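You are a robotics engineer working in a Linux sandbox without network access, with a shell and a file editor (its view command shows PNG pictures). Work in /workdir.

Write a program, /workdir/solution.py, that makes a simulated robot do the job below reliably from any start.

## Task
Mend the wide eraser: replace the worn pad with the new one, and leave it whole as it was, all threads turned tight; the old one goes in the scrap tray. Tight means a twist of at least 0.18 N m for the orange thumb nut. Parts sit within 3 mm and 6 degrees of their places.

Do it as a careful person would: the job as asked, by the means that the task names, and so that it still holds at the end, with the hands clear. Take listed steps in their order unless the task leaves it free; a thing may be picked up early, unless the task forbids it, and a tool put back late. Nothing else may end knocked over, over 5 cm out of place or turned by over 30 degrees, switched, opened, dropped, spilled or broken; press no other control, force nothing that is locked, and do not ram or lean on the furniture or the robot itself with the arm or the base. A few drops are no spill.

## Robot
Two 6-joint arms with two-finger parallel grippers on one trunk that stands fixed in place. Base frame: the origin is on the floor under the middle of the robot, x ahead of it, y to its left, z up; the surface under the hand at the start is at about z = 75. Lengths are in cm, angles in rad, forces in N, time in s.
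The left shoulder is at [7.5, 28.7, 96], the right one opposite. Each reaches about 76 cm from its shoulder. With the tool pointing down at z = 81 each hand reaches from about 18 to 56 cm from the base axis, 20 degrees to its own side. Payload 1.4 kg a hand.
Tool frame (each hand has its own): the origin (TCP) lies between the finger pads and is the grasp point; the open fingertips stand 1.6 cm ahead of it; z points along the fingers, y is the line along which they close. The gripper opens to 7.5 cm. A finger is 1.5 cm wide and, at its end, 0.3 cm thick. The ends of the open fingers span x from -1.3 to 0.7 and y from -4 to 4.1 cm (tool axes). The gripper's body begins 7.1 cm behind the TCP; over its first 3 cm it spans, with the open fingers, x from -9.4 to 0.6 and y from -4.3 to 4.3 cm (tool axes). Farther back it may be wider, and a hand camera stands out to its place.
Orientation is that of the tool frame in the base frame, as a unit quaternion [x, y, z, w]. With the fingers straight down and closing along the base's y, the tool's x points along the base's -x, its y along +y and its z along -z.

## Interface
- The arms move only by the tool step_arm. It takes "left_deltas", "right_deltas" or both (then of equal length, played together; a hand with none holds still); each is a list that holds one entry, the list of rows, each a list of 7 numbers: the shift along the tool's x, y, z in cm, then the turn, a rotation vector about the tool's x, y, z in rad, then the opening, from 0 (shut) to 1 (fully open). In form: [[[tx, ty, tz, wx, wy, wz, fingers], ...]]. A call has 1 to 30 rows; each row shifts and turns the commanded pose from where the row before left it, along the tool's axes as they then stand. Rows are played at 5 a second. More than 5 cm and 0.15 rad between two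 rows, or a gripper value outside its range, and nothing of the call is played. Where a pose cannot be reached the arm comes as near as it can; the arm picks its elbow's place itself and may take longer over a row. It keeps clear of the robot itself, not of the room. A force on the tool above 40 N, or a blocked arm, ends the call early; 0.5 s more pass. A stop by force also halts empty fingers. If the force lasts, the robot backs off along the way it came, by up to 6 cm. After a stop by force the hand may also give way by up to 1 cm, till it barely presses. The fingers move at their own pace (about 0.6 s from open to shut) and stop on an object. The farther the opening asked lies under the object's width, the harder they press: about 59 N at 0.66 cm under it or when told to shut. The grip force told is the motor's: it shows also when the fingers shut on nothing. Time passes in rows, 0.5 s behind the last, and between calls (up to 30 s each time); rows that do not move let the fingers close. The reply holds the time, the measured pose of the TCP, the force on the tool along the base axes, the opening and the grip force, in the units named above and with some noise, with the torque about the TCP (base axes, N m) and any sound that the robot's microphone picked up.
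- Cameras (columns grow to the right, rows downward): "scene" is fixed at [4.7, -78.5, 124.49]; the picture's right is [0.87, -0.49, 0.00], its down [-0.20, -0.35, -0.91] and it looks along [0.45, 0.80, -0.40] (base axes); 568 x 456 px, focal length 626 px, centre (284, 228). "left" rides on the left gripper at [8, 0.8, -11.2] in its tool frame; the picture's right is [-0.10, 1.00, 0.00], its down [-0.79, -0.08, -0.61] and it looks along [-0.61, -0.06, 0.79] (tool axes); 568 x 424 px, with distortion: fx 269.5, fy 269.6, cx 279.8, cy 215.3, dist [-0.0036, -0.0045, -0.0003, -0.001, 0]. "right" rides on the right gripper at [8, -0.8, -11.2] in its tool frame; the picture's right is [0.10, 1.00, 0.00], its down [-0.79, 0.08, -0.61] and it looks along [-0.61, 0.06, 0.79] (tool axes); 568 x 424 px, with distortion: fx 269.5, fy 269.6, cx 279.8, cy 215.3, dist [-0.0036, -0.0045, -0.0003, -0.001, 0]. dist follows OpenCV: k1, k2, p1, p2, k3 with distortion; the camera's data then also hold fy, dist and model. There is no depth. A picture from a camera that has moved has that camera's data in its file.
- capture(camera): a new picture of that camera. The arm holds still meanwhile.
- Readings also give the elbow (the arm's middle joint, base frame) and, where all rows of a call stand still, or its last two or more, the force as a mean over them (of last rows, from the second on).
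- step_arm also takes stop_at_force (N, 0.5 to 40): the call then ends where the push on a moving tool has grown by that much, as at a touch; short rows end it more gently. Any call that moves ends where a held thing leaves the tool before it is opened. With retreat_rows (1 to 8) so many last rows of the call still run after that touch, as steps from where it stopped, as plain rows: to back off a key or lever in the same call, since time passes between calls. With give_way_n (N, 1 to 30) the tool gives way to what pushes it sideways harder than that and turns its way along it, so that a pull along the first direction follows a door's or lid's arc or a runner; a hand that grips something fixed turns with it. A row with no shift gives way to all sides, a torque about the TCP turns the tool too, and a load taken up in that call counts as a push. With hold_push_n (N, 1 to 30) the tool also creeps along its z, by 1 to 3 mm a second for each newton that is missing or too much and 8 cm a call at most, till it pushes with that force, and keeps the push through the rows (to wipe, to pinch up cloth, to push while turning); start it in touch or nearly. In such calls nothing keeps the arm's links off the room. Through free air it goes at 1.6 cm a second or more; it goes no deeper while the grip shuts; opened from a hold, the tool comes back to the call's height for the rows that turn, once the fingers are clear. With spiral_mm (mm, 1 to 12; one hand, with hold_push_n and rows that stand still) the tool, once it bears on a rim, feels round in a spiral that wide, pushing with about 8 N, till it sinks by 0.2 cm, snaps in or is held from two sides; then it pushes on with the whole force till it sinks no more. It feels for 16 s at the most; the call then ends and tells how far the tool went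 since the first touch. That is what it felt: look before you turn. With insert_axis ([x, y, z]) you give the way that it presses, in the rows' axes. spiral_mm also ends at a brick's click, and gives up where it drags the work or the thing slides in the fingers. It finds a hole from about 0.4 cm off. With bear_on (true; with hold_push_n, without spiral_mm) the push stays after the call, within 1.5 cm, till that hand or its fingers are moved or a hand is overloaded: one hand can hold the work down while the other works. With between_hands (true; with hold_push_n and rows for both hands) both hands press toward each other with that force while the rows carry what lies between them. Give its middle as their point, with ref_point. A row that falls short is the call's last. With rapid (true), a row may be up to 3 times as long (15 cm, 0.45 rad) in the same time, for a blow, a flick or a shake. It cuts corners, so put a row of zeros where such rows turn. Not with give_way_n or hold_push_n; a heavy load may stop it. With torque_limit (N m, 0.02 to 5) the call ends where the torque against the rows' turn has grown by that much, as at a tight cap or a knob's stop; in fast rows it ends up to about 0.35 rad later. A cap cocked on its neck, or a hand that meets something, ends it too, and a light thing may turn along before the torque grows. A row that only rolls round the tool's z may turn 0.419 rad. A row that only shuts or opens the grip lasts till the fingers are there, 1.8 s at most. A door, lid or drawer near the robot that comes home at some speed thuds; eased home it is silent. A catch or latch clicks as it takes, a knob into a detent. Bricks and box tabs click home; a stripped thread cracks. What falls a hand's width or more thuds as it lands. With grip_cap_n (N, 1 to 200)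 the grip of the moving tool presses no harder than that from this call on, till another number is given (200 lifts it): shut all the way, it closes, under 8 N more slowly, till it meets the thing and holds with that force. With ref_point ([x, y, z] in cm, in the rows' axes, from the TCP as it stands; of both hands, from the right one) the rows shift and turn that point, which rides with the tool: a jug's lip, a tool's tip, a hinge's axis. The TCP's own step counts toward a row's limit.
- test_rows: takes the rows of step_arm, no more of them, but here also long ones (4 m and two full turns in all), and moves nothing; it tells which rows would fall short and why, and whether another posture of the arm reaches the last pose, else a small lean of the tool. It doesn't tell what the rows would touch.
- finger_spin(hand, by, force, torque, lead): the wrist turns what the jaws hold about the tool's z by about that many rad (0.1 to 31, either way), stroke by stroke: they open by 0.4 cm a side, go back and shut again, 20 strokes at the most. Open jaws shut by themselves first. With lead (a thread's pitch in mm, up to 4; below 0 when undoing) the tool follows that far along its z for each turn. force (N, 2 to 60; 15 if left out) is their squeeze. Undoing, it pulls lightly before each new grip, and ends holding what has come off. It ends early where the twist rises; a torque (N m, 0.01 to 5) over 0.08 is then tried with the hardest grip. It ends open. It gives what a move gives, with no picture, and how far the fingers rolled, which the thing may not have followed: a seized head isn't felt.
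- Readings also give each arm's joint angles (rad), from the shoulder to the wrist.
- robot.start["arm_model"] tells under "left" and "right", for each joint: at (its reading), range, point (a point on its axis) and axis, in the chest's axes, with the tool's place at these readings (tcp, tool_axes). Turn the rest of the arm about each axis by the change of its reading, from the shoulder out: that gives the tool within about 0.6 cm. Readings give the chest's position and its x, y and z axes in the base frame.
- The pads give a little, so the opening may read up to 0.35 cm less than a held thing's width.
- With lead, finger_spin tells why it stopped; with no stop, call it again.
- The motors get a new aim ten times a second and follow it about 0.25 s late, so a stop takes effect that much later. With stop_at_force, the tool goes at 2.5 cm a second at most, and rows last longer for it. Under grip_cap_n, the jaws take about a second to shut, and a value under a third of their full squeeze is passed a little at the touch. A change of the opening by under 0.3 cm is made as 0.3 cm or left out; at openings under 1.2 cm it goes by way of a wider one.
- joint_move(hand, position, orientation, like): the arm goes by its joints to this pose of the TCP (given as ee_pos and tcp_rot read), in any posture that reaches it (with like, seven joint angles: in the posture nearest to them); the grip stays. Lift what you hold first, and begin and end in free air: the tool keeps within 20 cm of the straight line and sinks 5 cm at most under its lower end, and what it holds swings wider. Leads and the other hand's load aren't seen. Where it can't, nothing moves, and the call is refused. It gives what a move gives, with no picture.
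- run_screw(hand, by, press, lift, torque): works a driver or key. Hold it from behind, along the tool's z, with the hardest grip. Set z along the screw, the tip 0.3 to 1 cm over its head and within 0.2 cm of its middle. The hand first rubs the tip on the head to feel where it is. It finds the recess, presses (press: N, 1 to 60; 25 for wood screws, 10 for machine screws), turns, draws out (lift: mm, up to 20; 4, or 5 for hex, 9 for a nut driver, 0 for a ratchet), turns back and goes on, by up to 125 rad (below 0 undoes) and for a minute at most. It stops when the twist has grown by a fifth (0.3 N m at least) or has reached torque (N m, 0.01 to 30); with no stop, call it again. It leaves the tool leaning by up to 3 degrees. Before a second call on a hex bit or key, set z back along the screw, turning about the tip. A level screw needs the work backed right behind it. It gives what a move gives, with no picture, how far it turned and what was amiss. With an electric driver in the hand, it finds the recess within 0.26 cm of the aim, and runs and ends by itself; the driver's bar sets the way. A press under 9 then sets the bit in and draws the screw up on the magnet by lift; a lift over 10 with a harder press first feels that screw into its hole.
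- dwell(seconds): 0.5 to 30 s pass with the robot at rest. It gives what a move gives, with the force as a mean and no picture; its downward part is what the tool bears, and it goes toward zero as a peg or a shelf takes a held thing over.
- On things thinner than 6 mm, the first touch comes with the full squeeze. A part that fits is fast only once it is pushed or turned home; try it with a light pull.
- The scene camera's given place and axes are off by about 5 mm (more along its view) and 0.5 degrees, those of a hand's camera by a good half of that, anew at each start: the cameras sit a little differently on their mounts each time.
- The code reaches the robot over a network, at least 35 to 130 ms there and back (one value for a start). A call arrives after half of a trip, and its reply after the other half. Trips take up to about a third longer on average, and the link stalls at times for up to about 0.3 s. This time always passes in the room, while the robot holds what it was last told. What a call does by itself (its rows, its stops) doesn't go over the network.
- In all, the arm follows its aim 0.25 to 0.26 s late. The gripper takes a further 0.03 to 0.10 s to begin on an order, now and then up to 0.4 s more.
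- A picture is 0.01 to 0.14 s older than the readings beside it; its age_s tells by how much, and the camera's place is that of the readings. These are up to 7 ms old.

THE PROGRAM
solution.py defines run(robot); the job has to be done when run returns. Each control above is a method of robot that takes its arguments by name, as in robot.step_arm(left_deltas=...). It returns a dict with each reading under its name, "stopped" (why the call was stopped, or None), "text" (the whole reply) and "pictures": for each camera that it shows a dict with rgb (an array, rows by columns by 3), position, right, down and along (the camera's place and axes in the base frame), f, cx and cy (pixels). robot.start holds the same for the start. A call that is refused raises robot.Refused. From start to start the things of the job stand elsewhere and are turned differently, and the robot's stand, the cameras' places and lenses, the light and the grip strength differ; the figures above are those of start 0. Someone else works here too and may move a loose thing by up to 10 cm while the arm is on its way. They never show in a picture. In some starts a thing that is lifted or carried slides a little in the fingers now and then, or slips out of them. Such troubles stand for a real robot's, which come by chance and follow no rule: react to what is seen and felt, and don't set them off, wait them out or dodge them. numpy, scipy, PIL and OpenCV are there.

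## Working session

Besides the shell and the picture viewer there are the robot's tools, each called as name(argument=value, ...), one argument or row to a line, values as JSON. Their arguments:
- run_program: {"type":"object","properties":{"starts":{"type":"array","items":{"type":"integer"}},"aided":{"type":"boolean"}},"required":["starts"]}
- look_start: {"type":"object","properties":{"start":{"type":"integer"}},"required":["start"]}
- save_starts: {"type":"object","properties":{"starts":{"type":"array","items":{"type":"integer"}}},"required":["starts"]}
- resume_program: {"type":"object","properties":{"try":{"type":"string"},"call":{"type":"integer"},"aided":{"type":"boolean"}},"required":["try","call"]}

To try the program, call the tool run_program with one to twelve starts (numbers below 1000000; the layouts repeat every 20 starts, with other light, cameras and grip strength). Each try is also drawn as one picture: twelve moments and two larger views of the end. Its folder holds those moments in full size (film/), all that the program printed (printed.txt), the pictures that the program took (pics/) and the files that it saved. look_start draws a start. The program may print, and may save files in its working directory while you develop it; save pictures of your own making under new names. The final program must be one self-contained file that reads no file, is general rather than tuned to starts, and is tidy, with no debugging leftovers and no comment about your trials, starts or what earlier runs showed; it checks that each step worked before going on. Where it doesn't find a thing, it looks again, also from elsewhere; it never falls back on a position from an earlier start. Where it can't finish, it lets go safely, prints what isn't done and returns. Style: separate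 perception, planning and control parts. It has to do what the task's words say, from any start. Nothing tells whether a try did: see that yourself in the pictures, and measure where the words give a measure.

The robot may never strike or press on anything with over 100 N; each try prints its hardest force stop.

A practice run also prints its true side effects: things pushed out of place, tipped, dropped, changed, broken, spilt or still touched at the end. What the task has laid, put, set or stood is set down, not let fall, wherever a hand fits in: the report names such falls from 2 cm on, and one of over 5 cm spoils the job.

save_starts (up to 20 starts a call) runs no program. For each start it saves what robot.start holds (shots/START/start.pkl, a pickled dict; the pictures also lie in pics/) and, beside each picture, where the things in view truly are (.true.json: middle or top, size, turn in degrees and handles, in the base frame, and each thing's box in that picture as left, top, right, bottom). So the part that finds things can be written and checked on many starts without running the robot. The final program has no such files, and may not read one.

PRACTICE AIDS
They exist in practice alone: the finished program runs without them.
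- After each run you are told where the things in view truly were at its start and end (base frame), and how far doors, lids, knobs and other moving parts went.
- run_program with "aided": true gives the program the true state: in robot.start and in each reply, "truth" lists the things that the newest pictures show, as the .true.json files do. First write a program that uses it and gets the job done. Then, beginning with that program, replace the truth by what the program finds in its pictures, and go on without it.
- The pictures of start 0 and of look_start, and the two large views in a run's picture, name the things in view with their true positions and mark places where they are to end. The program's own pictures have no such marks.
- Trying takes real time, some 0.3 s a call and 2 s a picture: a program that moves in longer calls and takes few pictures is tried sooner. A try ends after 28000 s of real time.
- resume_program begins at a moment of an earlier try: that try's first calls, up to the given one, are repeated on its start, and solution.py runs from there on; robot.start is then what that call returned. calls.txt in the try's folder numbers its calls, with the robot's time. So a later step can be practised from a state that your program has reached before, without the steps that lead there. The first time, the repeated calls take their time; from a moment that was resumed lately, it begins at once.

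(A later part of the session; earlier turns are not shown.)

```bash
cd /workdir; ls -la . src dev runs; wc -l src/*.py dev/*.py; cat src/a_geometry.py src/b_solids.py
```

```text
.:
total 40
drwxr-xr-x  9 agent agent 4096 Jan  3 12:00 .
drwxr-xr-x 22 root  root  4096 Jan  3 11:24 ..
drwxr-xr-x  3 agent agent 4096 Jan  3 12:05 dev
drwxr-xr-x  2 agent agent 4096 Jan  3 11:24 pics
drwxr-xr-x  9 agent agent 4096 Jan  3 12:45 runs
drwxr-xr-x 22 agent agent 4096 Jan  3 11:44 shots
-rw-r--r--  1 agent agent 1606 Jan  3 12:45 solution.py
drwxr-xr-x  2 agent agent 4096 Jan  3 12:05 src
drwxr-xr-x  3 agent agent 4096 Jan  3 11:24 start0
drwxr-xr-x  2 agent agent 4096 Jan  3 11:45 v

dev:
total 40
drwxr-xr-x 3 agent agent 4096 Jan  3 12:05 .
drwxr-xr-x 9 agent agent 4096 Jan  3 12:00 ..
drwxr-xr-x 2 agent agent 4096 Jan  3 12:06 __pycache__
-rw-r--r-- 1 agent agent 1975 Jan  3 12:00 ba.py
-rw-r--r-- 1 agent agent 1199 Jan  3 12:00 core.py
-rw-r--r-- 1 agent agent 1489 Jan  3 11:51 mont.py
-rw-r--r-- 1 agent agent 4322 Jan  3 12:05 rig.py
-rw-r--r-- 1 agent agent 4200 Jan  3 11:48 xlib.py

runs:
total 36
drwxr-xr-x 9 agent agent 4096 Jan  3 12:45 .
drwxr-xr-x 9 agent agent 4096 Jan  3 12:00 ..
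drwxr-xr-x 4 agent agent 4096 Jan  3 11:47 002_start0
drwxr-xr-x 4 agent agent 4096 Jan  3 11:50 003_start13
drwxr-xr-x 4 agent agent 4096 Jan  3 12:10 004_start13
drwxr-xr-x 4 agent agent 4096 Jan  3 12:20 005_start13
drwxr-xr-x 4 agent agent 4096 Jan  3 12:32 006_start13
drwxr-xr-x 4 agent agent 4096 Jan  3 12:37 007_start13
drwxr-xr-x 4 agent agent 4096 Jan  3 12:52 008_start13

src:
total 52
drwxr-xr-x 2 agent agent 4096 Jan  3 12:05 .
drwxr-xr-x 9 agent agent 4096 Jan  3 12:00 ..
-rw-r--r-- 1 agent agent 1876 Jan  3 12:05 a_geometry.py
-rw-r--r-- 1 agent agent 5212 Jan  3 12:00 b_solids.py
-rw-r--r-- 1 agent agent 2996 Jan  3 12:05 b_tparts.py
-rw-r--r-- 1 agent agent 9557 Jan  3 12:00 c_fit.py
-rw-r--r-- 1 agent agent 6556 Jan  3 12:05 e_kinematics.py
-rw-r--r-- 1 agent agent 4386 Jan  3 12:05 h_control.py
   82 src/a_geometry.py
  116 src/b_solids.py
   66 src/b_tparts.py
  194 src/c_fit.py
  133 src/e_kinematics.py
  113 src/h_control.py
   36 dev/ba.py
   19 dev/core.py
   26 dev/mont.py
   61 dev/rig.py
   80 dev/xlib.py
  926 total
import functools
import itertools
from dataclasses import dataclass, field

import cv2
import numpy as np
from scipy.spatial import ConvexHull
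from scipy.spatial.transform import Rotation

# ======================================================================================
# Geometry: poses are 4 x 4 matrices, lengths are in cm and angles in rad
# ======================================================================================

X, Y, Z = np.eye(3)
inv = np.linalg.inv
norm = np.linalg.norm


def unit(v):
    return v / np.maximum(norm(v, axis=-1, keepdims=True), 1e-12)


def wrap(angle, period=2 * np.pi):
    return (angle + period / 2) % period - period / 2


def rot(vector):
    return cv2.Rodrigues(np.asarray(vector, float))[0]


def rotvec(matrix):
    return Rotation.from_matrix(matrix[:3, :3]).as_rotvec()


def pose(position=(0, 0, 0), rotation=None):
    matrix = np.eye(4)
    matrix[:3, 3] = position
    if rotation is not None:
        matrix[:3, :3] = rotation
    return matrix


def shift(x=0.0, y=0.0, z=0.0):
    return pose((x, y, z))


def turn(vector):
    return pose(rotation=rot(vector))


def flat(x, y, z, yaw=0.0):
    """The pose of something that stands upright."""
    return pose((x, y, z), rot(Z * yaw))


def place_of(matrix):
    return matrix[:3, 3].copy()


def yaw_of(matrix):
    return np.arctan2(matrix[1, 0], matrix[0, 0])


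def tilt_of(matrix):
    return np.arccos(np.clip(matrix[2, 2], -1, 1))


def apply(matrix, points):
    return np.asarray(points, float) @ matrix[:3, :3].T + matrix[:3, 3]


def to_twist(matrix):
    return np.concatenate([matrix[:3, 3], rotvec(matrix)])


def from_twist(twist):
    return pose(twist[:3], rot(twist[3:]))


def between(start, end, share):
    """The pose that lies a share of the way from start to end."""
    return start @ from_twist(share * to_twist(inv(start) @ end))


# ======================================================================================
# Perception: the shapes that are looked for
# ======================================================================================

COLOURS = {
    "board": (0.86, 1.03, 1.00), "blue": (0.22, 0.55, 1.35), "orange": (1.60, 0.62, 0.16),
    "brass": (1.25, 1.00, 0.28), "red": (1.60, 0.20, 0.20), "steel": (1.00, 1.00, 1.04),
    "felt": (1.00, 1.00, 0.96), "worn": (0.95, 0.92, 1.15), "plate": (0.98, 0.97, 1.06),
    "finger": (1.00, 1.00, 1.00), "hole": (1.00, 1.00, 1.00), "unknown": (1.00, 1.00, 1.00),
}
MATERIALS = list(COLOURS)
VIVID = ["blue", "orange", "red", "brass"]
SAMPLE_STEP = 0.25


def along_line(start, end, step=SAMPLE_STEP, margin=0.1):
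    """Points on a straight edge, and its direction at each."""
    length = norm(end - start)
    count = max(1, int((length - 2 * margin) / step))
    share = (margin + (np.arange(count) + 0.5) / count * (length - 2 * margin)) / length
    return start + np.outer(share, end - start), np.tile(unit(end - start), (count, 1))


def joined(edges):
    if not edges:
        return np.zeros((0, 3)), np.zeros((0, 3))
    return np.vstack([e[0] for e in edges]), np.vstack([e[1] for e in edges])


class Box:
    """An upright box; with rounded edges only its silhouette counts as outline."""

    def __init__(self, material, length, width, foot, top, x=0.0, y=0.0, rounding=0.0):
        self.material, self.rounding = material, rounding
        self.middle = np.array([x, y, (foot + top) / 2])
        self.half = np.array([length, width, top - foot]) / 2
        normals = [sign * axis for axis in np.eye(3) for sign in (1, -1)]
        if rounding:
            normals += [unit(a + b) for a, b in itertools.combinations(normals, 2) if a @ b == 0]
        normals = np.array(normals)
        reach = np.abs(normals) @ (self.half - rounding) + rounding
        self.planes = np.column_stack([normals, normals @ self.middle + reach])

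    def outline(self, eye):
        edges, core = [], self.half - self.rounding
        for k, sign_a, sign_b in itertools.product(range(3), (1, -1), (1, -1)):
            along, a, b = np.roll(np.eye(3), -k, axis=0) * [[1], [sign_a], [sign_b]]
            middle = self.middle + (a + b) * core
            facing = int((eye - middle) @ a > self.rounding) + int((eye - middle) @ b > self.rounding)
            if facing == 0 or (facing == 2 and self.rounding):
                continue
            if self.rounding:
                outward = unit(np.cross(along, middle - eye))
                middle = middle + self.rounding * outward * np.sign(outward @ (a + b))
            edges.append(along_line(middle - along * core, middle + along * core))
        return joined(edges)


class Cylinder:
    """An upright cylinder."""

    def __init__(self, material, radius, foot, top, x=0.0, y=0.0):
        self.material, self.radius, self.foot, self.top = material, radius, foot, top
        self.axis = np.array([x, y, 0.0])
        sides = self.spokes(20)
        self.planes = np.vstack([np.column_stack([sides, sides @ self.axis + radius * 0.995]),
                                 [0, 0, 1, top], [0, 0, -1, -foot]])

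    @staticmethod
    def spokes(count):
        angles = np.arange(count) * 2 * np.pi / count
        return np.column_stack([np.cos(angles), np.sin(angles), np.zeros(count)])

    def outline(self, eye):
        spokes = self.spokes(int(np.clip(self.radius * 40, 14, 52)))
        offset = (eye - self.axis) * [1, 1, 0]
        near = spokes @ offset > self.radius
        edges = []
        for height, faces_eye in ((self.top, eye[2] > self.top), (self.foot, eye[2] < self.foot)):
            shown = spokes[near | faces_eye]
            edges.append((self.axis + self.radius * shown + Z * height, np.cross(Z, shown)))
        if norm(offset) > self.radius and self.top - self.foot > 0.3:
            for sign in (1, -1):
                spoke = rot(Z * sign * np.arccos(self.radius / norm(offset))) @ unit(offset)
                limb = self.axis + self.radius * spoke
                edges.append(along_line(limb + Z * self.foot, limb + Z * self.top, 0.16, 0.05))
        return joined(edges)


class Hull:
    """A convex shape that only hides other things."""

    def __init__(self, material, corners):
        self.material = material
        planes = np.unique(ConvexHull(corners).equations.round(5), axis=0)
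        self.planes = planes * [1, 1, 1, -1]

    @staticmethod
    def outline(eye):
        return joined([])


def cast(bodies, rays):
    """How far rays from the camera go to each solid of bodies, given as (solids, pose) pairs."""
    depths = []
    for solids, placed in bodies:
        eye, ways = place_of(inv(placed)), rays @ placed[:3, :3]
        for solid in solids:
            slope = ways @ solid.planes[:, :3].T
            crossing = (solid.planes[:, 3] - solid.planes[:, :3] @ eye) / np.where(slope == 0, 1e-9, slope)
            enter = np.where(slope < 0, crossing, -np.inf).max(axis=1)
            leave = np.where(slope >= 0, crossing, np.inf).min(axis=1)
            depths.append(np.where((enter < leave) & (enter > 0), enter, np.inf))
    return np.array(depths)
```

```bash
cd /workdir; cat src/b_tparts.py src/c_fit.py
```

```text
# ======================================================================================
# Perception: the parts, each with its origin in the middle of its underside
# ======================================================================================

BOARD_Z = 75.9
BODY_LENGTH, BODY_WIDTH = 23.6, 6.0
STUD_X, STUD_TOP = 10.0, 5.8
PAD_PITCH, PAD_SEAT, PAD_HEIGHT, PLATE_HEIGHT = 4.7, 2.2, 3.1, 0.4
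FRAME_LENGTH, FRAME_WIDTH, FRAME_SEAT, FRAME_HEIGHT = 23.2, 5.3, 2.6, 0.8
WASHER_RADIUS, WASHER_SEAT, WASHER_HEIGHT = 1.1, 3.4, 0.8
NUT_RADIUS, NUT_SEAT, NUT_HEIGHT, NUT_HUB = 1.3, 4.2, 1.5, 0.42
FINGERTIP = 1.6
FULL_OPENING = 7.5


def body_solids():
    label = Box("unknown", 9.4, BODY_WIDTH + 0.06, 0.0, 1.7)
    studs = [Cylinder("steel", 0.29, PAD_SEAT, STUD_TOP - 0.12, x) for x in (-STUD_X, STUD_X)]
    return [Box("blue", BODY_LENGTH, BODY_WIDTH, 0.15, PAD_SEAT, rounding=0.3), label, *studs]


def pad_solids(felt, x=0.0, z=0.0):
    return [Box("plate", 4.0, 4.8, z, z + PLATE_HEIGHT, x),
            Box(felt, 3.24, 3.85, z + PLATE_HEIGHT - 0.2, z + PAD_HEIGHT - 0.08, x, rounding=0.1)]


def frame_solids(x=0.0, z=0.0):
    return [Box("steel", FRAME_LENGTH, FRAME_WIDTH, z, z + FRAME_HEIGHT + 0.02, x)]


def washer_solids(x=0.0, z=0.0):
    return [Cylinder("brass", WASHER_RADIUS - 0.04, z, z + WASHER_HEIGHT, x)]


def nut_solids(x=0.0, z=0.0):
    return [Cylinder("orange", NUT_RADIUS, z + NUT_HUB, z + NUT_HEIGHT, x),
            Cylinder("hole", 0.29, z + NUT_HEIGHT - 0.1, z + NUT_HEIGHT + 0.01, x)]


FINGER_EDGE = np.array([(0.72, 2.29, -5.05), (0.67, 1.51, -3.05), (0.64, 0.69, -0.95), (0.64, 0.49, 0.35),
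                        (0.64, 0.26, 1.53), (0.64, 0.0, 1.53), (-0.45, 0.0, 1.53), (-1.56, 0.0, 0.35),
                        (-2.80, 0.0, -1.55), (-3.88, 0.0, -3.25)])


def finger_outline(opening):
    """The fingers' silhouette as their own camera sees it, in the tool's frame."""
    edges = []
    for side in (1, -1):
        corners = (FINGER_EDGE + Y * opening / 2) * [1, side, 1]
        edges += [along_line(a, b, min(0.25, norm(b - a) / 3), 0.03) for a, b in zip(corners, corners[1:])]
    points, tangents = joined(edges)
    return Outline(points, tangents, np.full((len(points), 2), MATERIALS.index("finger")), np.zeros(len(points), int))


@functools.lru_cache(maxsize=None)
def gripper_solids(opening):
    """What a gripper hides, with a little to spare, in the tool's frame."""
    tip = [(0.75, -0.05, 1.7), (0.75, 0.38, 1.7), (-0.6, -0.05, 1.7), (-0.6, 0.38, 1.7), (-1.7, -0.05, 0.35),
           (0.75, -0.05, -1.0), (0.75, 0.8, -1.0), (-2.6, -0.05, -1.0)]
    wing = [(0.75, -0.05, -0.9), (0.75, 0.8, -0.9), (-2.5, -0.05, -0.9), (0.9, 2.5, -5.2), (1.0, 2.5, -6.4),
            (1.0, -0.05, -6.4), (-6.2, -0.05, -6.4)]
    fingers = [Hull("unknown", (np.array(corners) + Y * opening / 2) * [1, side, 1])
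               for corners in (tip, wing) for side in (1, -1)]
    return [*fingers, Box("unknown", 10.6, 9.0, -24.0, -5.7, x=-4.3)]


# ======================================================================================
# Perception: pictures, and fitting a shape's outline to one
# ======================================================================================


class View:
    """A picture with its lens and the place that is read for its camera."""

    def __init__(self, picture):
        self.rgb = picture["rgb"].astype(np.float32)
        self.smooth = cv2.GaussianBlur(self.rgb, (0, 0), 0.7)
        self.focal = np.array([picture["f"], picture.get("fy", picture["f"])], float)
        self.centre = np.array([picture["cx"], picture["cy"]], float) - 0.5
        self.lens = np.array(picture.get("dist", np.zeros(5)), float)
        self.size = np.array(self.rgb.shape[1::-1])
        axes = np.column_stack([picture["right"], picture["down"], picture["along"]])
        self.camera = pose(picture["position"], Rotation.from_matrix(axes).as_matrix())
        self.cast = np.ones(3)

    def distortion(self, plane):
        k1, k2, p1, p2, k3 = self.lens
        x, y = np.clip(plane, -1.5, 1.5).T
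        r2 = x * x + y * y
        radial = r2 * (k1 + r2 * (k2 + r2 * k3))
        return np.column_stack([x * radial + 2 * p1 * x * y + p2 * (r2 + 2 * x * x),
                                y * radial + 2 * p2 * x * y + p1 * (r2 + 2 * y * y)])

    def project(self, points):
        """Pixels of points given in the camera's frame."""
        points = np.atleast_2d(points)
        plane = points[:, :2] / np.maximum(points[:, 2:], 0.1)
        return (plane + self.distortion(plane)) * self.focal + self.centre

    def rays(self, pixels):
        """Unit rays, in the camera's frame, through pixels."""
        seen = (np.atleast_2d(pixels) - self.centre) / self.focal
        plane = seen
        for _ in range(3):
            plane = seen - self.distortion(plane)
        return unit(np.column_stack([plane, np.ones(len(plane))]))

    def holds(self, pixels, margin=0):
        return np.all((pixels > margin) & (pixels < self.size - 1 - margin), axis=-1)

    def colours(self, pixels):
        """Smoothed colours at a table of pixels."""
        pixels = pixels.astype(np.float32)
        return cv2.remap(self.smooth, pixels[..., 0], pixels[..., 1], cv2.INTER_LINEAR,
                         borderMode=cv2.BORDER_REPLICATE) / self.cast


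def colour_filters():
    """For two materials, the colour mix that steps between them but is blind to the plainer one."""
    filters = np.zeros((len(MATERIALS), len(MATERIALS), 3))
    for (i, first), (j, second) in itertools.permutations(enumerate(MATERIALS), 2):
        ranks = [VIVID.index(m) if m in VIVID else len(VIVID) for m in (first, second)]
        if ranks[0] < ranks[1]:
            vivid, plain = unit(np.array(COLOURS[first])), unit(np.array(COLOURS[second]))
            mix = unit(vivid - (vivid @ plain) * plain)
            filters[i, j], filters[j, i] = -mix, mix
    return filters


FILTERS = colour_filters()


@dataclass
class Outline:
    """Points on the edges that should show, with the materials on their two sides."""
    points: np.ndarray
    tangents: np.ndarray
    sides: np.ndarray
    owners: np.ndarray

    def in_picture(self, view, placed):
        pixels = view.project(apply(placed, self.points))
        ways = unit(view.project(apply(placed, self.points + 0.02 * self.tangents)) - pixels)
        return pixels, ways, ways[:, ::-1] * [1, -1]


def visible_outline(view, solids, placed, others=(), background="board"):
    """The edges of solids that neither they nor the other bodies hide."""
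    eye = place_of(inv(placed))
    edges = [solid.outline(eye) for solid in solids]
    points, tangents = joined(edges)
    owners = np.repeat(np.arange(len(solids)), [len(e[0]) for e in edges])
    outline = Outline(points, tangents, np.zeros((len(points), 2), int), owners)
    if not len(points):
        return outline
    pixels, _, normals = outline.in_picture(view, placed)
    seen = apply(placed, points)
    keep = view.holds(pixels, 4) & (seen[:, 2] > 2) & (norm(np.cross(unit(seen), tangents @ placed[:3, :3].T), axis=1) > 0.35)
    pixels, normals, seen, owners = pixels[keep], normals[keep], seen[keep], owners[keep]
    bodies = [(solids, placed), *others]
    materials = np.array([MATERIALS.index(s.material) for body, _ in bodies for s in body])
    rays = np.vstack([unit(seen), view.rays(pixels - 1.5 * normals), view.rays(pixels + 1.5 * normals)])
    depths = cast(bodies, rays).reshape(len(materials), 3, -1)
    first, hit = depths.argmin(axis=0), np.isfinite(depths.min(axis=0))
    sides = np.where(hit, materials[first], MATERIALS.index(background))[1:].T
    own = (first[1:] == owners) & hit[1:]
    depths[owners, 0, np.arange(len(owners))] = np.inf
    shown = (depths[:, 0].min(axis=0) > norm(seen, axis=1) - 0.12) & own.any(axis=0)
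    shown &= (sides != MATERIALS.index("unknown")).all(axis=1)
    shown &= own.all(axis=0) | (sides[:, 0] != sides[:, 1]) | (sides[:, 0] != MATERIALS.index("blue"))
    return Outline(points[keep][shown], tangents[keep][shown], sides[shown], owners[shown])


def edge_candidates(view, outline, placed, reach):
    """For each outline point, where across it the picture has a fitting edge, and how clear."""
    pixels, ways, normals = outline.in_picture(view, placed)
    offsets = np.arange(-np.ceil(reach) - 2, np.ceil(reach) + 2.1, 0.5)
    line = pixels[:, None] + offsets[:, None] * normals[:, None]
    profile = sum(view.colours(line + along * ways[:, None]) for along in (-1.3, 0, 1.3)) / 3
    slope = (profile[:, 4:] - profile[:, :-4]) / 2
    level = norm(profile[:, 4:] + profile[:, :-4], axis=2) / 2
    filters = FILTERS[outline.sides[:, 0], outline.sides[:, 1]]
    by_colour = filters.any(axis=1)[:, None]
    response = np.where(by_colour, np.einsum("ntc,nc->nt", slope, filters), norm(slope, axis=2))
    before, here, after = response[:, :-2], response[:, 1:-1], response[:, 2:]
    peak = (here > before) & (here >= after) & (here > 0)
    nudge = 0.25 * (before - after) / np.minimum(before - 2 * here + after, -1e-6)
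    contrast = np.maximum(here, 0) / (np.where(by_colour, 2.0, 3.5) + 0.025 * level[:, 1:-1])
    clarity = contrast ** 3 / (1 + contrast ** 3) * np.where(by_colour, 1.0, 0.6)
    clarity *= np.sqrt(np.maximum(here, 0) / np.maximum(here.max(axis=1, keepdims=True), 1e-6))
    clarity *= peak & view.holds(line[:, 3:-3], 1)
    return offsets[3:-3] + np.where(peak, nudge, 0), clarity, normals


def pixel_slopes(view, points, placed, normals):
    """How far each point moves across its edge, in pixels, for a small twist of its body."""
    seen = apply(placed, points)
    across = normals * view.focal / seen[:, 2:]
    push = np.column_stack([across, -(across * seen[:, :2]).sum(axis=1) / seen[:, 2]]) @ placed[:3, :3]
    return np.hstack([push, np.cross(points, push)])


@dataclass
class Fit:
    """A body's pose in the camera's frame and how well the picture bears it out."""
    placed: np.ndarray
    score: float = 0.0
    count: int = 0
    spread: np.ndarray = field(default_factory=lambda: np.eye(6) * 1e3)


def agreement(view, outline, placed, width=1.0):
    """For each outline point, from 0 to 1, whether the picture has its edge."""
    if not len(outline.points):
        return np.zeros(0)
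    offsets, clarity, _ = edge_candidates(view, outline, placed, 3)
    best = np.where(FILTERS[outline.sides[:, 0], outline.sides[:, 1]].any(axis=1), 1.0, 0.6)
    return (clarity * np.exp(-0.5 * (offsets / width) ** 2)).max(axis=1) / best


def fit_outline(view, outline_at, guess, doubt, reach, start=None):
    """Draw an outline onto the picture's edges.

    outline_at gives the outline for a pose, doubt the covariance of the guess as a twist in the
    body's frame, and reach how many pixels the search starts with."""
    placed = guess if start is None else start
    prior = inv(doubt)
    information = prior
    widths = [*np.geomspace(max(reach / 2, 1.0), 0.9, 2 + int(np.log2(max(reach, 2)) * 1.5)), 0.8]
    for stage, width in enumerate(widths):
        if stage % 2 == 0:
            outline = outline_at(placed)
        if len(outline.points) < 10:
            return Fit(guess)
        offsets, clarity, normals = edge_candidates(view, outline, placed, max(2.5 * width, 3))
        slopes = pixel_slopes(view, outline.points, placed, normals)
        away = to_twist(inv(guess) @ placed)
        step = np.zeros(6)
        for _ in range(6):
            belief = clarity * np.exp(-0.5 * ((offsets - (slopes @ step)[:, None]) / width) ** 2)
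            total = belief.sum(axis=1)
            aim = (belief * offsets).sum(axis=1) / np.maximum(total, 1e-9)
            weights = np.minimum(total, 1) * total / (total + 0.15) / (1.5 * width) ** 2
            information = prior + slopes.T @ (slopes * weights[:, None])
            step = np.linalg.solve(information, slopes.T @ (weights * aim) - prior @ away)
        placed = placed @ from_twist(step)
    votes = agreement(view, outline, placed)
    return Fit(placed, float(votes.mean()), len(votes), inv(information))


def fit_body(view, solids, guess, doubt, reach, others=(), background="board", start=None):
    """Fit solids to the picture while other bodies, as (solids, pose) pairs, may hide them."""
    return fit_outline(view, lambda placed: visible_outline(view, solids, placed, others, background),
                       guess, doubt, reach, start)


def doubt_of(sideways, upward, tilt, yaw):
    return np.diag(np.square([sideways, sideways, upward, tilt, tilt, yaw]))
```

```bash
cd /workdir; cat src/e_kinematics.py src/h_control.py
```

```text
# ======================================================================================
# Perception: where the hands truly are
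# ======================================================================================

SIDES = {"left": 1, "right": -1}
JOINT_RANGE = np.array([[-2.583, 3.019], [-1.536, 2.059], [0.035, 3.054], [-1.536, 1.536],
                        [0.035, 3.107], [-2.059, 2.059]])
SHOULDER_OUT, UPPER_ARM, FOREARM, FOREARM_BEND, WRIST_LINK = 2.0, 26.4, 25.224, 0.2402, 7.4
WRIST_TO_TCP = np.array([4.4, 0.0, 16.63])


def arm_base(side):
    return np.array([6.0, 30.0 * SIDES[side], 96.0])


def arm_chain(side, joints):
    """The places of shoulder, elbow, forearm's end and wrist, and the tool's pose."""
    sign = SIDES[side]
    swivel = rot(Z * -sign * joints[0])
    pitches = np.cumsum(joints[1:4]) - [0, FOREARM_BEND, 0]
    links = [SHOULDER_OUT * X] + [length * np.array([np.sin(pitch), 0, np.cos(pitch)])
                                  for length, pitch in zip((UPPER_ARM, FOREARM, WRIST_LINK), pitches)]
    points = arm_base(side) + np.cumsum(links, axis=0) @ swivel.T
    axes = swivel @ rot(Y * pitches[2]) @ rot(X * sign * (np.pi / 2 - joints[4])) @ rot(Z * -sign * joints[5])
    return points, pose(points[3] + axes @ WRIST_TO_TCP, axes)


def tool_at(side, joints):
    return arm_chain(side, joints)[1]


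def joints_for(side, tool):
    """The joint angles for a tool pose, and how far the arm is from being stretched straight."""
    sign = SIDES[side]
    wrist = place_of(tool) - tool[:3, :3] @ WRIST_TO_TCP - arm_base(side)
    bearing = np.arctan2(wrist[1], wrist[0])
    ahead, _, along = (rot(Z * -bearing) @ tool[:3, :3]).T
    pitch = np.arctan2(along[0], along[2]) % (2 * np.pi)
    out = np.hypot(wrist[0], wrist[1]) - SHOULDER_OUT - WRIST_LINK * np.sin(pitch)
    up = wrist[2] - WRIST_LINK * np.cos(pitch)
    bend = np.arccos(np.clip((out ** 2 + up ** 2 - UPPER_ARM ** 2 - FOREARM ** 2) / (2 * UPPER_ARM * FOREARM), -1, 1))
    shoulder = np.arctan2(out, up) - np.arctan2(FOREARM * np.sin(bend), UPPER_ARM + FOREARM * np.cos(bend))
    elbow = bend + FOREARM_BEND
    level = np.array([np.cos(pitch), 0, -np.sin(pitch)])
    roll = np.arctan2(ahead @ np.cross(along, level), ahead @ level)
    joints = [-sign * bearing, shoulder, elbow, pitch - shoulder - elbow,
              np.arccos(np.clip(-sign * along[1], -1, 1)), -sign * roll]
    return np.array(joints), UPPER_ARM + FOREARM - np.hypot(out, up)


class Estimate:
    """A Kalman filter for how each arm differs from its readings and for the eraser's place.

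    An arm has joint offsets, sag at shoulder and elbow, a shift of its foot, and a small rest
    that holds only near the pose at which it was last seen."""

    ARM_DOUBT = np.array([0.02, 0.02, 0.025, 0.06, 0.05, 0.06, 0.012, 0.012, 1.2, 1.0, 0.6,
                          0.09, 0.09, 0.09, 0.003, 0.003, 0.002])
    OFFSETS, SAG, FOOT, REST = slice(0, 6), slice(6, 8), slice(8, 11), slice(11, 17)
    ERASER = slice(34, 37)

    def __init__(self):
        self.state = np.zeros(37)
        self.doubt = np.diag(np.square([*self.ARM_DOUBT, *self.ARM_DOUBT, 50.0, 50.0, 3.0]))
        self.last_seen = {}

    def slots(self, side):
        return np.arange(17) + (0 if side == "left" else 17)

    def joint_errors(self, arm, joints):
        forearm = FOREARM * np.sin(joints[1] + joints[2] - FOREARM_BEND)
        levers = np.array([UPPER_ARM * np.sin(joints[1]) + forearm - 35, forearm - 24]) / 35
        return arm[self.OFFSETS] + np.array([0, *(arm[self.SAG] * levers), 0, 0, 0])

    def true_tool(self, side, reading, state=None):
        arm = (self.state if state is None else state)[self.slots(side)]
        joints = joints_for(side, reading)[0]
        return (pose(arm[self.FOOT]) @ tool_at(side, joints + self.joint_errors(arm, joints))
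                @ from_twist(arm[self.REST]))

    def true_joints(self, side, tool):
        """The joint readings at which the tool is truly at a pose, and the arm's spare length."""
        arm = self.state[self.slots(side)]
        joints, spare = joints_for(side, pose(-arm[self.FOOT]) @ tool @ inv(from_twist(arm[self.REST])))
        return joints - self.joint_errors(arm, joints - self.joint_errors(arm, joints)), spare

    def reading_for(self, side, tool):
        return tool_at(side, self.true_joints(side, tool)[0])

    def eraser(self, state=None):
        x, y, yaw = (self.state if state is None else state)[self.ERASER]
        return flat(x, y, BOARD_Z, yaw)

    def set_eraser(self, placed, sideways, yaw):
        self.state[self.ERASER] = placed[0, 3], placed[1, 3], yaw_of(placed)
        self.doubt[self.ERASER, :] = self.doubt[:, self.ERASER] = 0
        self.loosen_eraser(sideways, yaw)

    def loosen_eraser(self, sideways, yaw):
        self.doubt[self.ERASER, self.ERASER] += np.diag(np.square([sideways, sideways, yaw]))

    def age(self, side, reading):
        """Let the arm's small rest fade with the way that it has come since it was last seen."""
        way = to_twist(inv(self.last_seen.get(side, reading)) @ reading)
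        self.last_seen[side] = reading
        kept = 0.97 * np.exp(-np.hypot(norm(way[:3]) / 15, norm(way[3:]) / 1.2) ** 1.5)
        rest = self.slots(side)[self.REST]
        self.state[rest] *= kept
        self.doubt[rest, :] *= kept
        self.doubt[:, rest] *= kept
        self.doubt[rest, rest] += (1 - kept ** 2) * self.ARM_DOUBT[self.REST] ** 2

    def linearise(self, predict):
        """A pose that follows from the state, with the slopes of its twist."""
        expected = predict(self.state)
        steps = self.state + 1e-5 * np.eye(len(self.state))
        return expected, np.array([to_twist(inv(expected) @ predict(step)) for step in steps]).T / 1e-5

    def absorb(self, slopes, expected_doubt, change, remaining_doubt):
        gain = self.doubt @ slopes.T @ inv(expected_doubt)
        self.state = self.state + gain @ change
        self.doubt = self.doubt - gain @ (expected_doubt - remaining_doubt) @ gain.T
        self.doubt = (self.doubt + self.doubt.T) / 2

    def tie_to_reading(self, side, reading):
        """Take in that the fingertips lie within some millimetres of where they are read."""
        expected, slopes = self.linearise(lambda state: self.true_tool(side, reading, state))
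        slopes = slopes[:3]
        before = slopes @ self.doubt @ slopes.T
        after = inv(inv(before) + np.eye(3) / 0.6 ** 2)
        self.absorb(slopes, before, after @ place_of(inv(expected) @ reading) / 0.6 ** 2, after)


# ======================================================================================
# Control: one arm
# ======================================================================================

DOWN = np.diag([-1.0, 1.0, -1.0])


def pointing_down(point, heading):
    """The tool's pose with the fingers down and the camera behind them, seen along heading."""
    return pose(point, rot(Z * heading) @ DOWN)


def heading_of(tool):
    return yaw_of(tool[:3, :3] @ DOWN)


class Link:
    """The way to the robot; it keeps the newest readings."""

    def __init__(self, robot):
        self.robot = robot
        self.reply = robot.start

    def call(self, control, **arguments):
        self.reply = getattr(self.robot, control)(**arguments)
        return self.reply

    def picture(self, camera):
        return View(self.robot.capture(camera=camera)["pictures"][camera])


class Arm:
    """Moves one hand to poses that it is truly to have, against sag, friction and offsets."""

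    def __init__(self, link, side, estimate):
        self.link, self.side, self.estimate = link, side, estimate
        self.aim = self.reading
        self.jaws = min(1.0, self.opening / FULL_OPENING)
        self.mount = inv(self.reading) @ View(link.reply["pictures"][side]).camera
        estimate.tie_to_reading(side, self.reading)

    def read(self, name):
        return self.link.reply[f"{self.side}_{name}"]

    @property
    def reading(self):
        return pose(self.read("ee_pos"), Rotation.from_quat(self.read("tcp_rot")).as_matrix())

    @property
    def opening(self):
        return self.read("opening")

    @property
    def tool(self):
        return self.estimate.true_tool(self.side, self.reading)

    @property
    def camera(self):
        return self.tool @ self.mount

    def play(self, aims, **options):
        """Command a series of poses; tells whether all were played."""
        for first in range(0, len(aims), 30):
            rows = []
            for aim in aims[first:first + 30]:
                rows.append([*to_twist(inv(self.aim) @ aim).tolist(), float(self.jaws)])
                self.aim = aim
            reply = self.link.call("step_arm", **{f"{self.side}_deltas": [rows]}, **options)
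            if reply["stopped"] or "out of reach" in reply["text"]:
                self.aim = self.reading
                return False
        return True

    def glide(self, start, end, step, swing=0.12):
        """Poses from start to end, straight in space and turning the way the wrist can."""
        joints = [joints_for(self.side, p)[0] for p in (start, end)]
        change = joints[1] - joints[0]
        bearing = SIDES[self.side] * (change[5] - change[0])
        heading = bearing + wrap(heading_of(end) - heading_of(start) - bearing)
        lean = rotvec((rot(Z * heading) @ start[:3, :3]).T @ end[:3, :3])
        way = place_of(end) - place_of(start)
        count = int(np.ceil(max(norm(way) / step, (abs(heading) + norm(lean)) / swing, 1e-6)))
        return [pose(place_of(start) + s * way, rot(Z * s * heading) @ start[:3, :3] @ rot(s * lean))
                for s in np.arange(1, count + 1) / count]

    def move(self, *targets, step=3.0, swing=0.12, **options):
        aims = [self.aim]
        for target in targets:
            aims += self.glide(aims[-1], self.estimate.reading_for(self.side, target), step, swing)
        return self.play(aims[1:], **options)

    def miss(self, target):
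        """The shift and turn, along the base axes, that the readings lack from a target's."""
        wanted, reading = self.estimate.reading_for(self.side, target), self.reading
        return place_of(wanted) - place_of(reading), rotvec(wanted[:3, :3] @ reading[:3, :3].T)

    def nudge(self, way, twist=(0, 0, 0), step=3.0, **options):
        aim = pose(place_of(self.aim) + way, rot(twist) @ self.aim[:3, :3])
        return self.play(self.glide(self.aim, aim, step), **options)

    def settle(self, target, within=0.06, tries=8):
        for _ in range(tries):
            way, twist = self.miss(target)
            if norm(way) < within and norm(twist) < 0.008 + within / 10:
                return True
            self.nudge(0.7 * way, 0.7 * twist)
        return False

    def set_jaws(self, opening, **options):
        self.jaws = float(np.clip(opening / FULL_OPENING, 0, 1))
        self.play([self.aim], **options)
```

```bash
cd /workdir; cat dev/core.py dev/rig.py dev/mont.py; cat solution.py
```

```text
import glob,pickle,sys,os,time
for _f in sorted(glob.glob('/workdir/src/[a-z]_*.py')): exec(compile(open(_f).read(),_f,'exec'),globals())
np.set_printoptions(precision=2,suppress=True,linewidth=170)
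sys.path.insert(0,'/workdir/dev')
from mont import mont,lab
def load(n): return pickle.load(open(glob.glob('/workdir/runs/%03d_*'%n)[0]+'/log.pkl','rb'))
def read_tool(r,h): return pose(r[h+'_ee_pos'],Rotation.from_quat(r[h+'_tcp_rot']).as_matrix())
def draw(view,items,s=3,crop=None,pad=15):
    im=cv2.convertScaleAbs(view.rgb[:,:,::-1],alpha=110/view.rgb.mean());im=cv2.resize(im,None,fx=s,fy=s,interpolation=cv2.INTER_CUBIC)
    allp=[]
    for o,placed in items:
        if not len(o.points): continue
        px=o.in_picture(view,placed)[0];a=agreement(view,o,placed);allp.append(px)
        for p,v in zip(px,a):
            q=np.round((p+.5)*s-.5).astype(int);im[max(q[1],0):q[1]+2,max(q[0],0):q[0]+2]=(0,255,0) if v>.45 else (255,0,255)
    if crop=='auto' and allp:
        a=np.vstack(allp);crop=[*np.maximum(a.min(0)-pad,0).astype(int),*(a.max(0)+pad).astype(int)]
    if crop is not None and crop!='auto': im=im[int(crop[1]*s):int(crop[3]*s),int(crop[0]*s):int(crop[2]*s)]
    return im
"""Development rig: logging proxy and simple eraser tracking."""
from core import *
class Proxy:
    def __init__(s,robot):
        s._r=robot;s.start=robot.start;s.Refused=robot.Refused;s.log=[('start',{},robot.start)];s.last=robot.start;s.truth=robot.start.get('truth')
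    def __getattr__(s,name):
        def f(**k):
            r=getattr(s._r,name)(**k)
            if 't' in r: s.last=r
            if r.get('truth'): s.truth=r['truth']
            for P in r.get('pictures',{}).values(): P['state']={a:b for a,b in s.last.items() if a not in('pictures','text','truth','arm_model')}
            s.log.append((name,k,r));return r
        return f
    def save(s): pickle.dump(s.log,open('log.pkl','wb'))
    def thing(s,name): return [t for t in s.truth if t['name']==name and 'centre' in t]
    def notes(s):
        skip=('t:','chest','left_','right_','left joints','right joints')
        return ' | '.join(l for l in s.last['text'].split('\n') if not l.startswith(skip))
def eraser_solids(nuts=(-1,1),washers=(-1,1),frame=True,mid='worn'):
    S=body_solids()
    for x in(-PAD_PITCH,PAD_PITCH): S+=pad_solids('felt',x,PAD_SEAT)
    if mid: S+=pad_solids(mid,0,PAD_SEAT)
    if frame: S+=frame_solids(0,FRAME_SEAT)
    for e in washers: S+=washer_solids(e*10,WASHER_SEAT)
    for e in nuts: S+=nut_solids(e*10,NUT_SEAT)
    return S
class Rig:
    def __init__(s,robot,state=None):
        s.p=Proxy(robot);s.link=Link(s.p);s.est=Estimate();s.S=eraser_solids();s.n=0
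        if state:
            st=pickle.load(open(state,'rb'));s.est.state,s.est.doubt=st['x'],st['P'];s.arms={}
            for h in SIDES:
                a=Arm.__new__(Arm);a.link,a.side,a.estimate=s.link,h,s.est;a.aim,a.jaws,a.mount=st[h];s.arms[h]=a
            return
        s.arms={h:Arm(s.link,h,s.est) for h in SIDES}
        for h,a in s.arms.items():
            v=View(robot.start['pictures'][h]);c=place_of(a.mount);A=np.eye(6);A[:3,3:]=-np.cross(np.eye(3),c).T
            O=finger_outline(a.opening);f=fit_outline(v,lambda _:O,inv(a.mount),A@doubt_of(.3,.3,.004,.004)@A.T,20);print(h,'fingers',f.score,to_twist(a.mount@f.placed));a.mount=inv(f.placed)
        n=s.p.thing('orange thumb nut');b=s.p.thing('wide eraser body')[0];d=np.subtract(n[1]['centre'],n[0]['centre']);y=np.radians(b['yaw']);y+=wrap(np.arctan2(d[1],d[0])-y,np.pi)
        s.est.set_eraser(flat(*b['centre'][:2],BOARD_Z,y),.1,.005)
    def mark(s,name):
        pickle.dump(dict(x=s.est.state,P=s.est.doubt,**{h:(a.aim,a.jaws,a.mount) for h,a in s.arms.items()}),open(name+'.pkl','wb'));print('MARK',name,len(s.p.log)-1,'t',s.link.reply['t'])
    def show(s,tag,h):
        a=s.arms[h];r=s.link.reply;rel=inv(s.est.eraser())@a.tool
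        print(len(s.p.log)-1,tag,'t',r['t'],'rel',place_of(rel),np.degrees(rotvec(rel[:3,:3]@DOWN)),'aim-read',place_of(a.aim)-place_of(a.reading),'F',r.get(h+'_mean force',r[h+'_wrist_force']),'T',r[h+'_torque'],'o',a.opening,r[h+'_gripper_force'],r['stopped'],s.p.notes())
    def see(s,h,extra=(),quiet=False):
        a=s.arms[h];v=s.link.picture(h);s.est.age(h,a.reading);rd=a.reading
        guess,J=s.est.linearise(lambda x:inv(s.est.true_tool(h,rd,x)@a.mount)@s.est.eraser(x));D=J@s.est.doubt@J.T+np.eye(6)*1e-8
        oth=[(gripper_solids(round(b.opening,1)),inv(a.camera)@b.tool) for b in s.arms.values()]+[(so,inv(a.mount)@p) for so,p in extra]
        pts=np.array([[10,0,5],[-10,0,5],[0,0,0.]]);sl=np.vstack([pixel_slopes(v,pts,guess,np.tile(n,(3,1))) for n in np.eye(2)]);sig=np.sqrt(np.diag(sl@D@sl.T).max())
        reach=float(np.clip(2.5*sig,4,30));best=fit_body(v,s.S,guess,D,reach,oth)
        rng=np.random.default_rng(0)
        for k in range(25 if sig>4 else 3):
            if best.score>.58 and k>=3: break
            f=fit_body(v,s.S,guess,D,min(reach,20),oth,start=guess@from_twist(rng.multivariate_normal(np.zeros(6),D)))
            if f.score>best.score: best=f
        ch=to_twist(inv(guess)@best.placed)
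        if best.score>.35: s.est.absorb(J,D,ch,best.spread)
        if not quiet: print('   see',s.n,'sig %.1f score %.2f n %d'%(sig,best.score,best.count),ch[:3],np.degrees(ch[3:]),'E',s.est.state[34:36],'%.1f'%np.degrees(s.est.state[36]))
        cv2.imwrite('see%03d.png'%s.n,draw(v,[(visible_outline(v,s.S,best.placed,oth),best.placed)],2,(60,40,500,300)));s.n+=1
        return v,best
import sys,glob,cv2,numpy as np,os
def mont(ims,cols,out,scale=1):
    h=max(i.shape[0] for i in ims);w=max(i.shape[1] for i in ims)
    ims=[cv2.copyMakeBorder(i,0,h-i.shape[0],0,w-i.shape[1],0) for i in ims]
    while len(ims)%cols: ims.append(np.zeros_like(ims[0]))
    M=np.vstack([np.hstack(ims[i:i+cols]) for i in range(0,len(ims),cols)])
    if scale!=1: M=cv2.resize(M,None,fx=scale,fy=scale,interpolation=cv2.INTER_AREA if scale<1 else cv2.INTER_CUBIC)
    cv2.imwrite(out,M)
def lab(im,t):
    im=np.ascontiguousarray(im);cv2.putText(im,str(t),(3,14),0,.5,(0,255,255),1);return im
if __name__=='__main__':
    run=glob.glob('/workdir/runs/%s_*'%sys.argv[1])[0];sel=sys.argv[2];cols=int(sys.argv[3]);scale=float(sys.argv[4])
    crop=[int(a) for a in sys.argv[5].split(',')] if len(sys.argv)>5 else None
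    fs=sorted(glob.glob(run+'/pics/*.png'),key=lambda f:int(os.path.basename(f).split('_')[0]))
    if sel!='all':
        want=set()
        for a in sel.split(','):
            want|=set(range(int(a.split('-')[0]),int(a.split('-')[-1])+1))
        fs=[f for f in fs if int(os.path.basename(f).split('_')[0]) in want]
    ims=[]
    for f in fs:
        im=cv2.imread(f);im=cv2.convertScaleAbs(im,alpha=100/im.mean())
        if crop: im=im[crop[1]:crop[3],crop[0]:crop[2]]
        im=cv2.resize(im,None,fx=scale,fy=scale,interpolation=cv2.INTER_AREA if scale<1 else cv2.INTER_CUBIC)
        ims.append(lab(im,os.path.basename(f)[:-4]))
    mont(ims,cols,'/workdir/v/a.png')
import sys;sys.path.insert(0,'/workdir/dev')
from rig import *
def run(robot):
    t0=time.time();print(time.ctime())
    g=Rig(robot,'/workdir/runs/007_start13/m3.pkl');h='left';a=g.arms[h];E=g.est.eraser
    at=lambda x,y,z,d=0:E()@pointing_down([x,y,z],np.pi/2+d)
    def tr():
        g.p.capture(camera='scene');n=g.p.thing('orange thumb nut')[0];print('   TRUTH',n['centre'],n['tilt'],g.p.thing('wide eraser body')[0]['centre'],'real %.0f'%(time.time()-t0));return n
    g.S=eraser_solids(nuts=(1,))+nut_solids(-10,NUT_SEAT+.6)
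    z=6.22+.6
    a.move(at(-10,0,z,0),swing=.4,rapid=True);g.est.loosen_eraser(.3,.02);g.see(h);a.settle(at(-10,0,z),.05);g.see(h);a.settle(at(-10,0,z),.05)
    a.set_jaws(0,grip_cap_n=25);g.show('grip',h);g.est.loosen_eraser(.05,.003);g.see(h)
    held=inv(a.tool)@E()@shift(-10,0,NUT_SEAT+.6);print('held',place_of(held));g.S=eraser_solids(nuts=(1,))
    ex=[(nut_solids(),held)]
    a.move(at(-10,0,z+2.5),step=.5);g.show('up',h);tr();g.est.loosen_eraser(.1,.005);g.see(h,ex)
    g.mark('up')
    for off in((0,0),(.12,0),(.25,0),(0,.25),(0,.4)):
        tgt=lambda zz:E()@shift(-10+off[0],off[1],zz)@inv(held)
        a.move(tgt(6.2));a.settle(tgt(6.2),.04);g.see(h,ex,True);a.settle(tgt(6.2),.04);print('OFF',off,place_of(inv(E())@a.tool@held))
        a.nudge(place_of(g.est.reading_for(h,tgt(4.4)))-place_of(g.est.reading_for(h,tgt(6.2))),step=.25);g.show('down',h);tr();print('  nut',place_of(inv(E())@a.tool@held))
        a.move(tgt(6.4),step=.6);g.est.loosen_eraser(.1,.005);g.see(h,ex)
    g.mark('end');pickle.dump(held,open('held.pkl','wb'))
    g.p.save()
```

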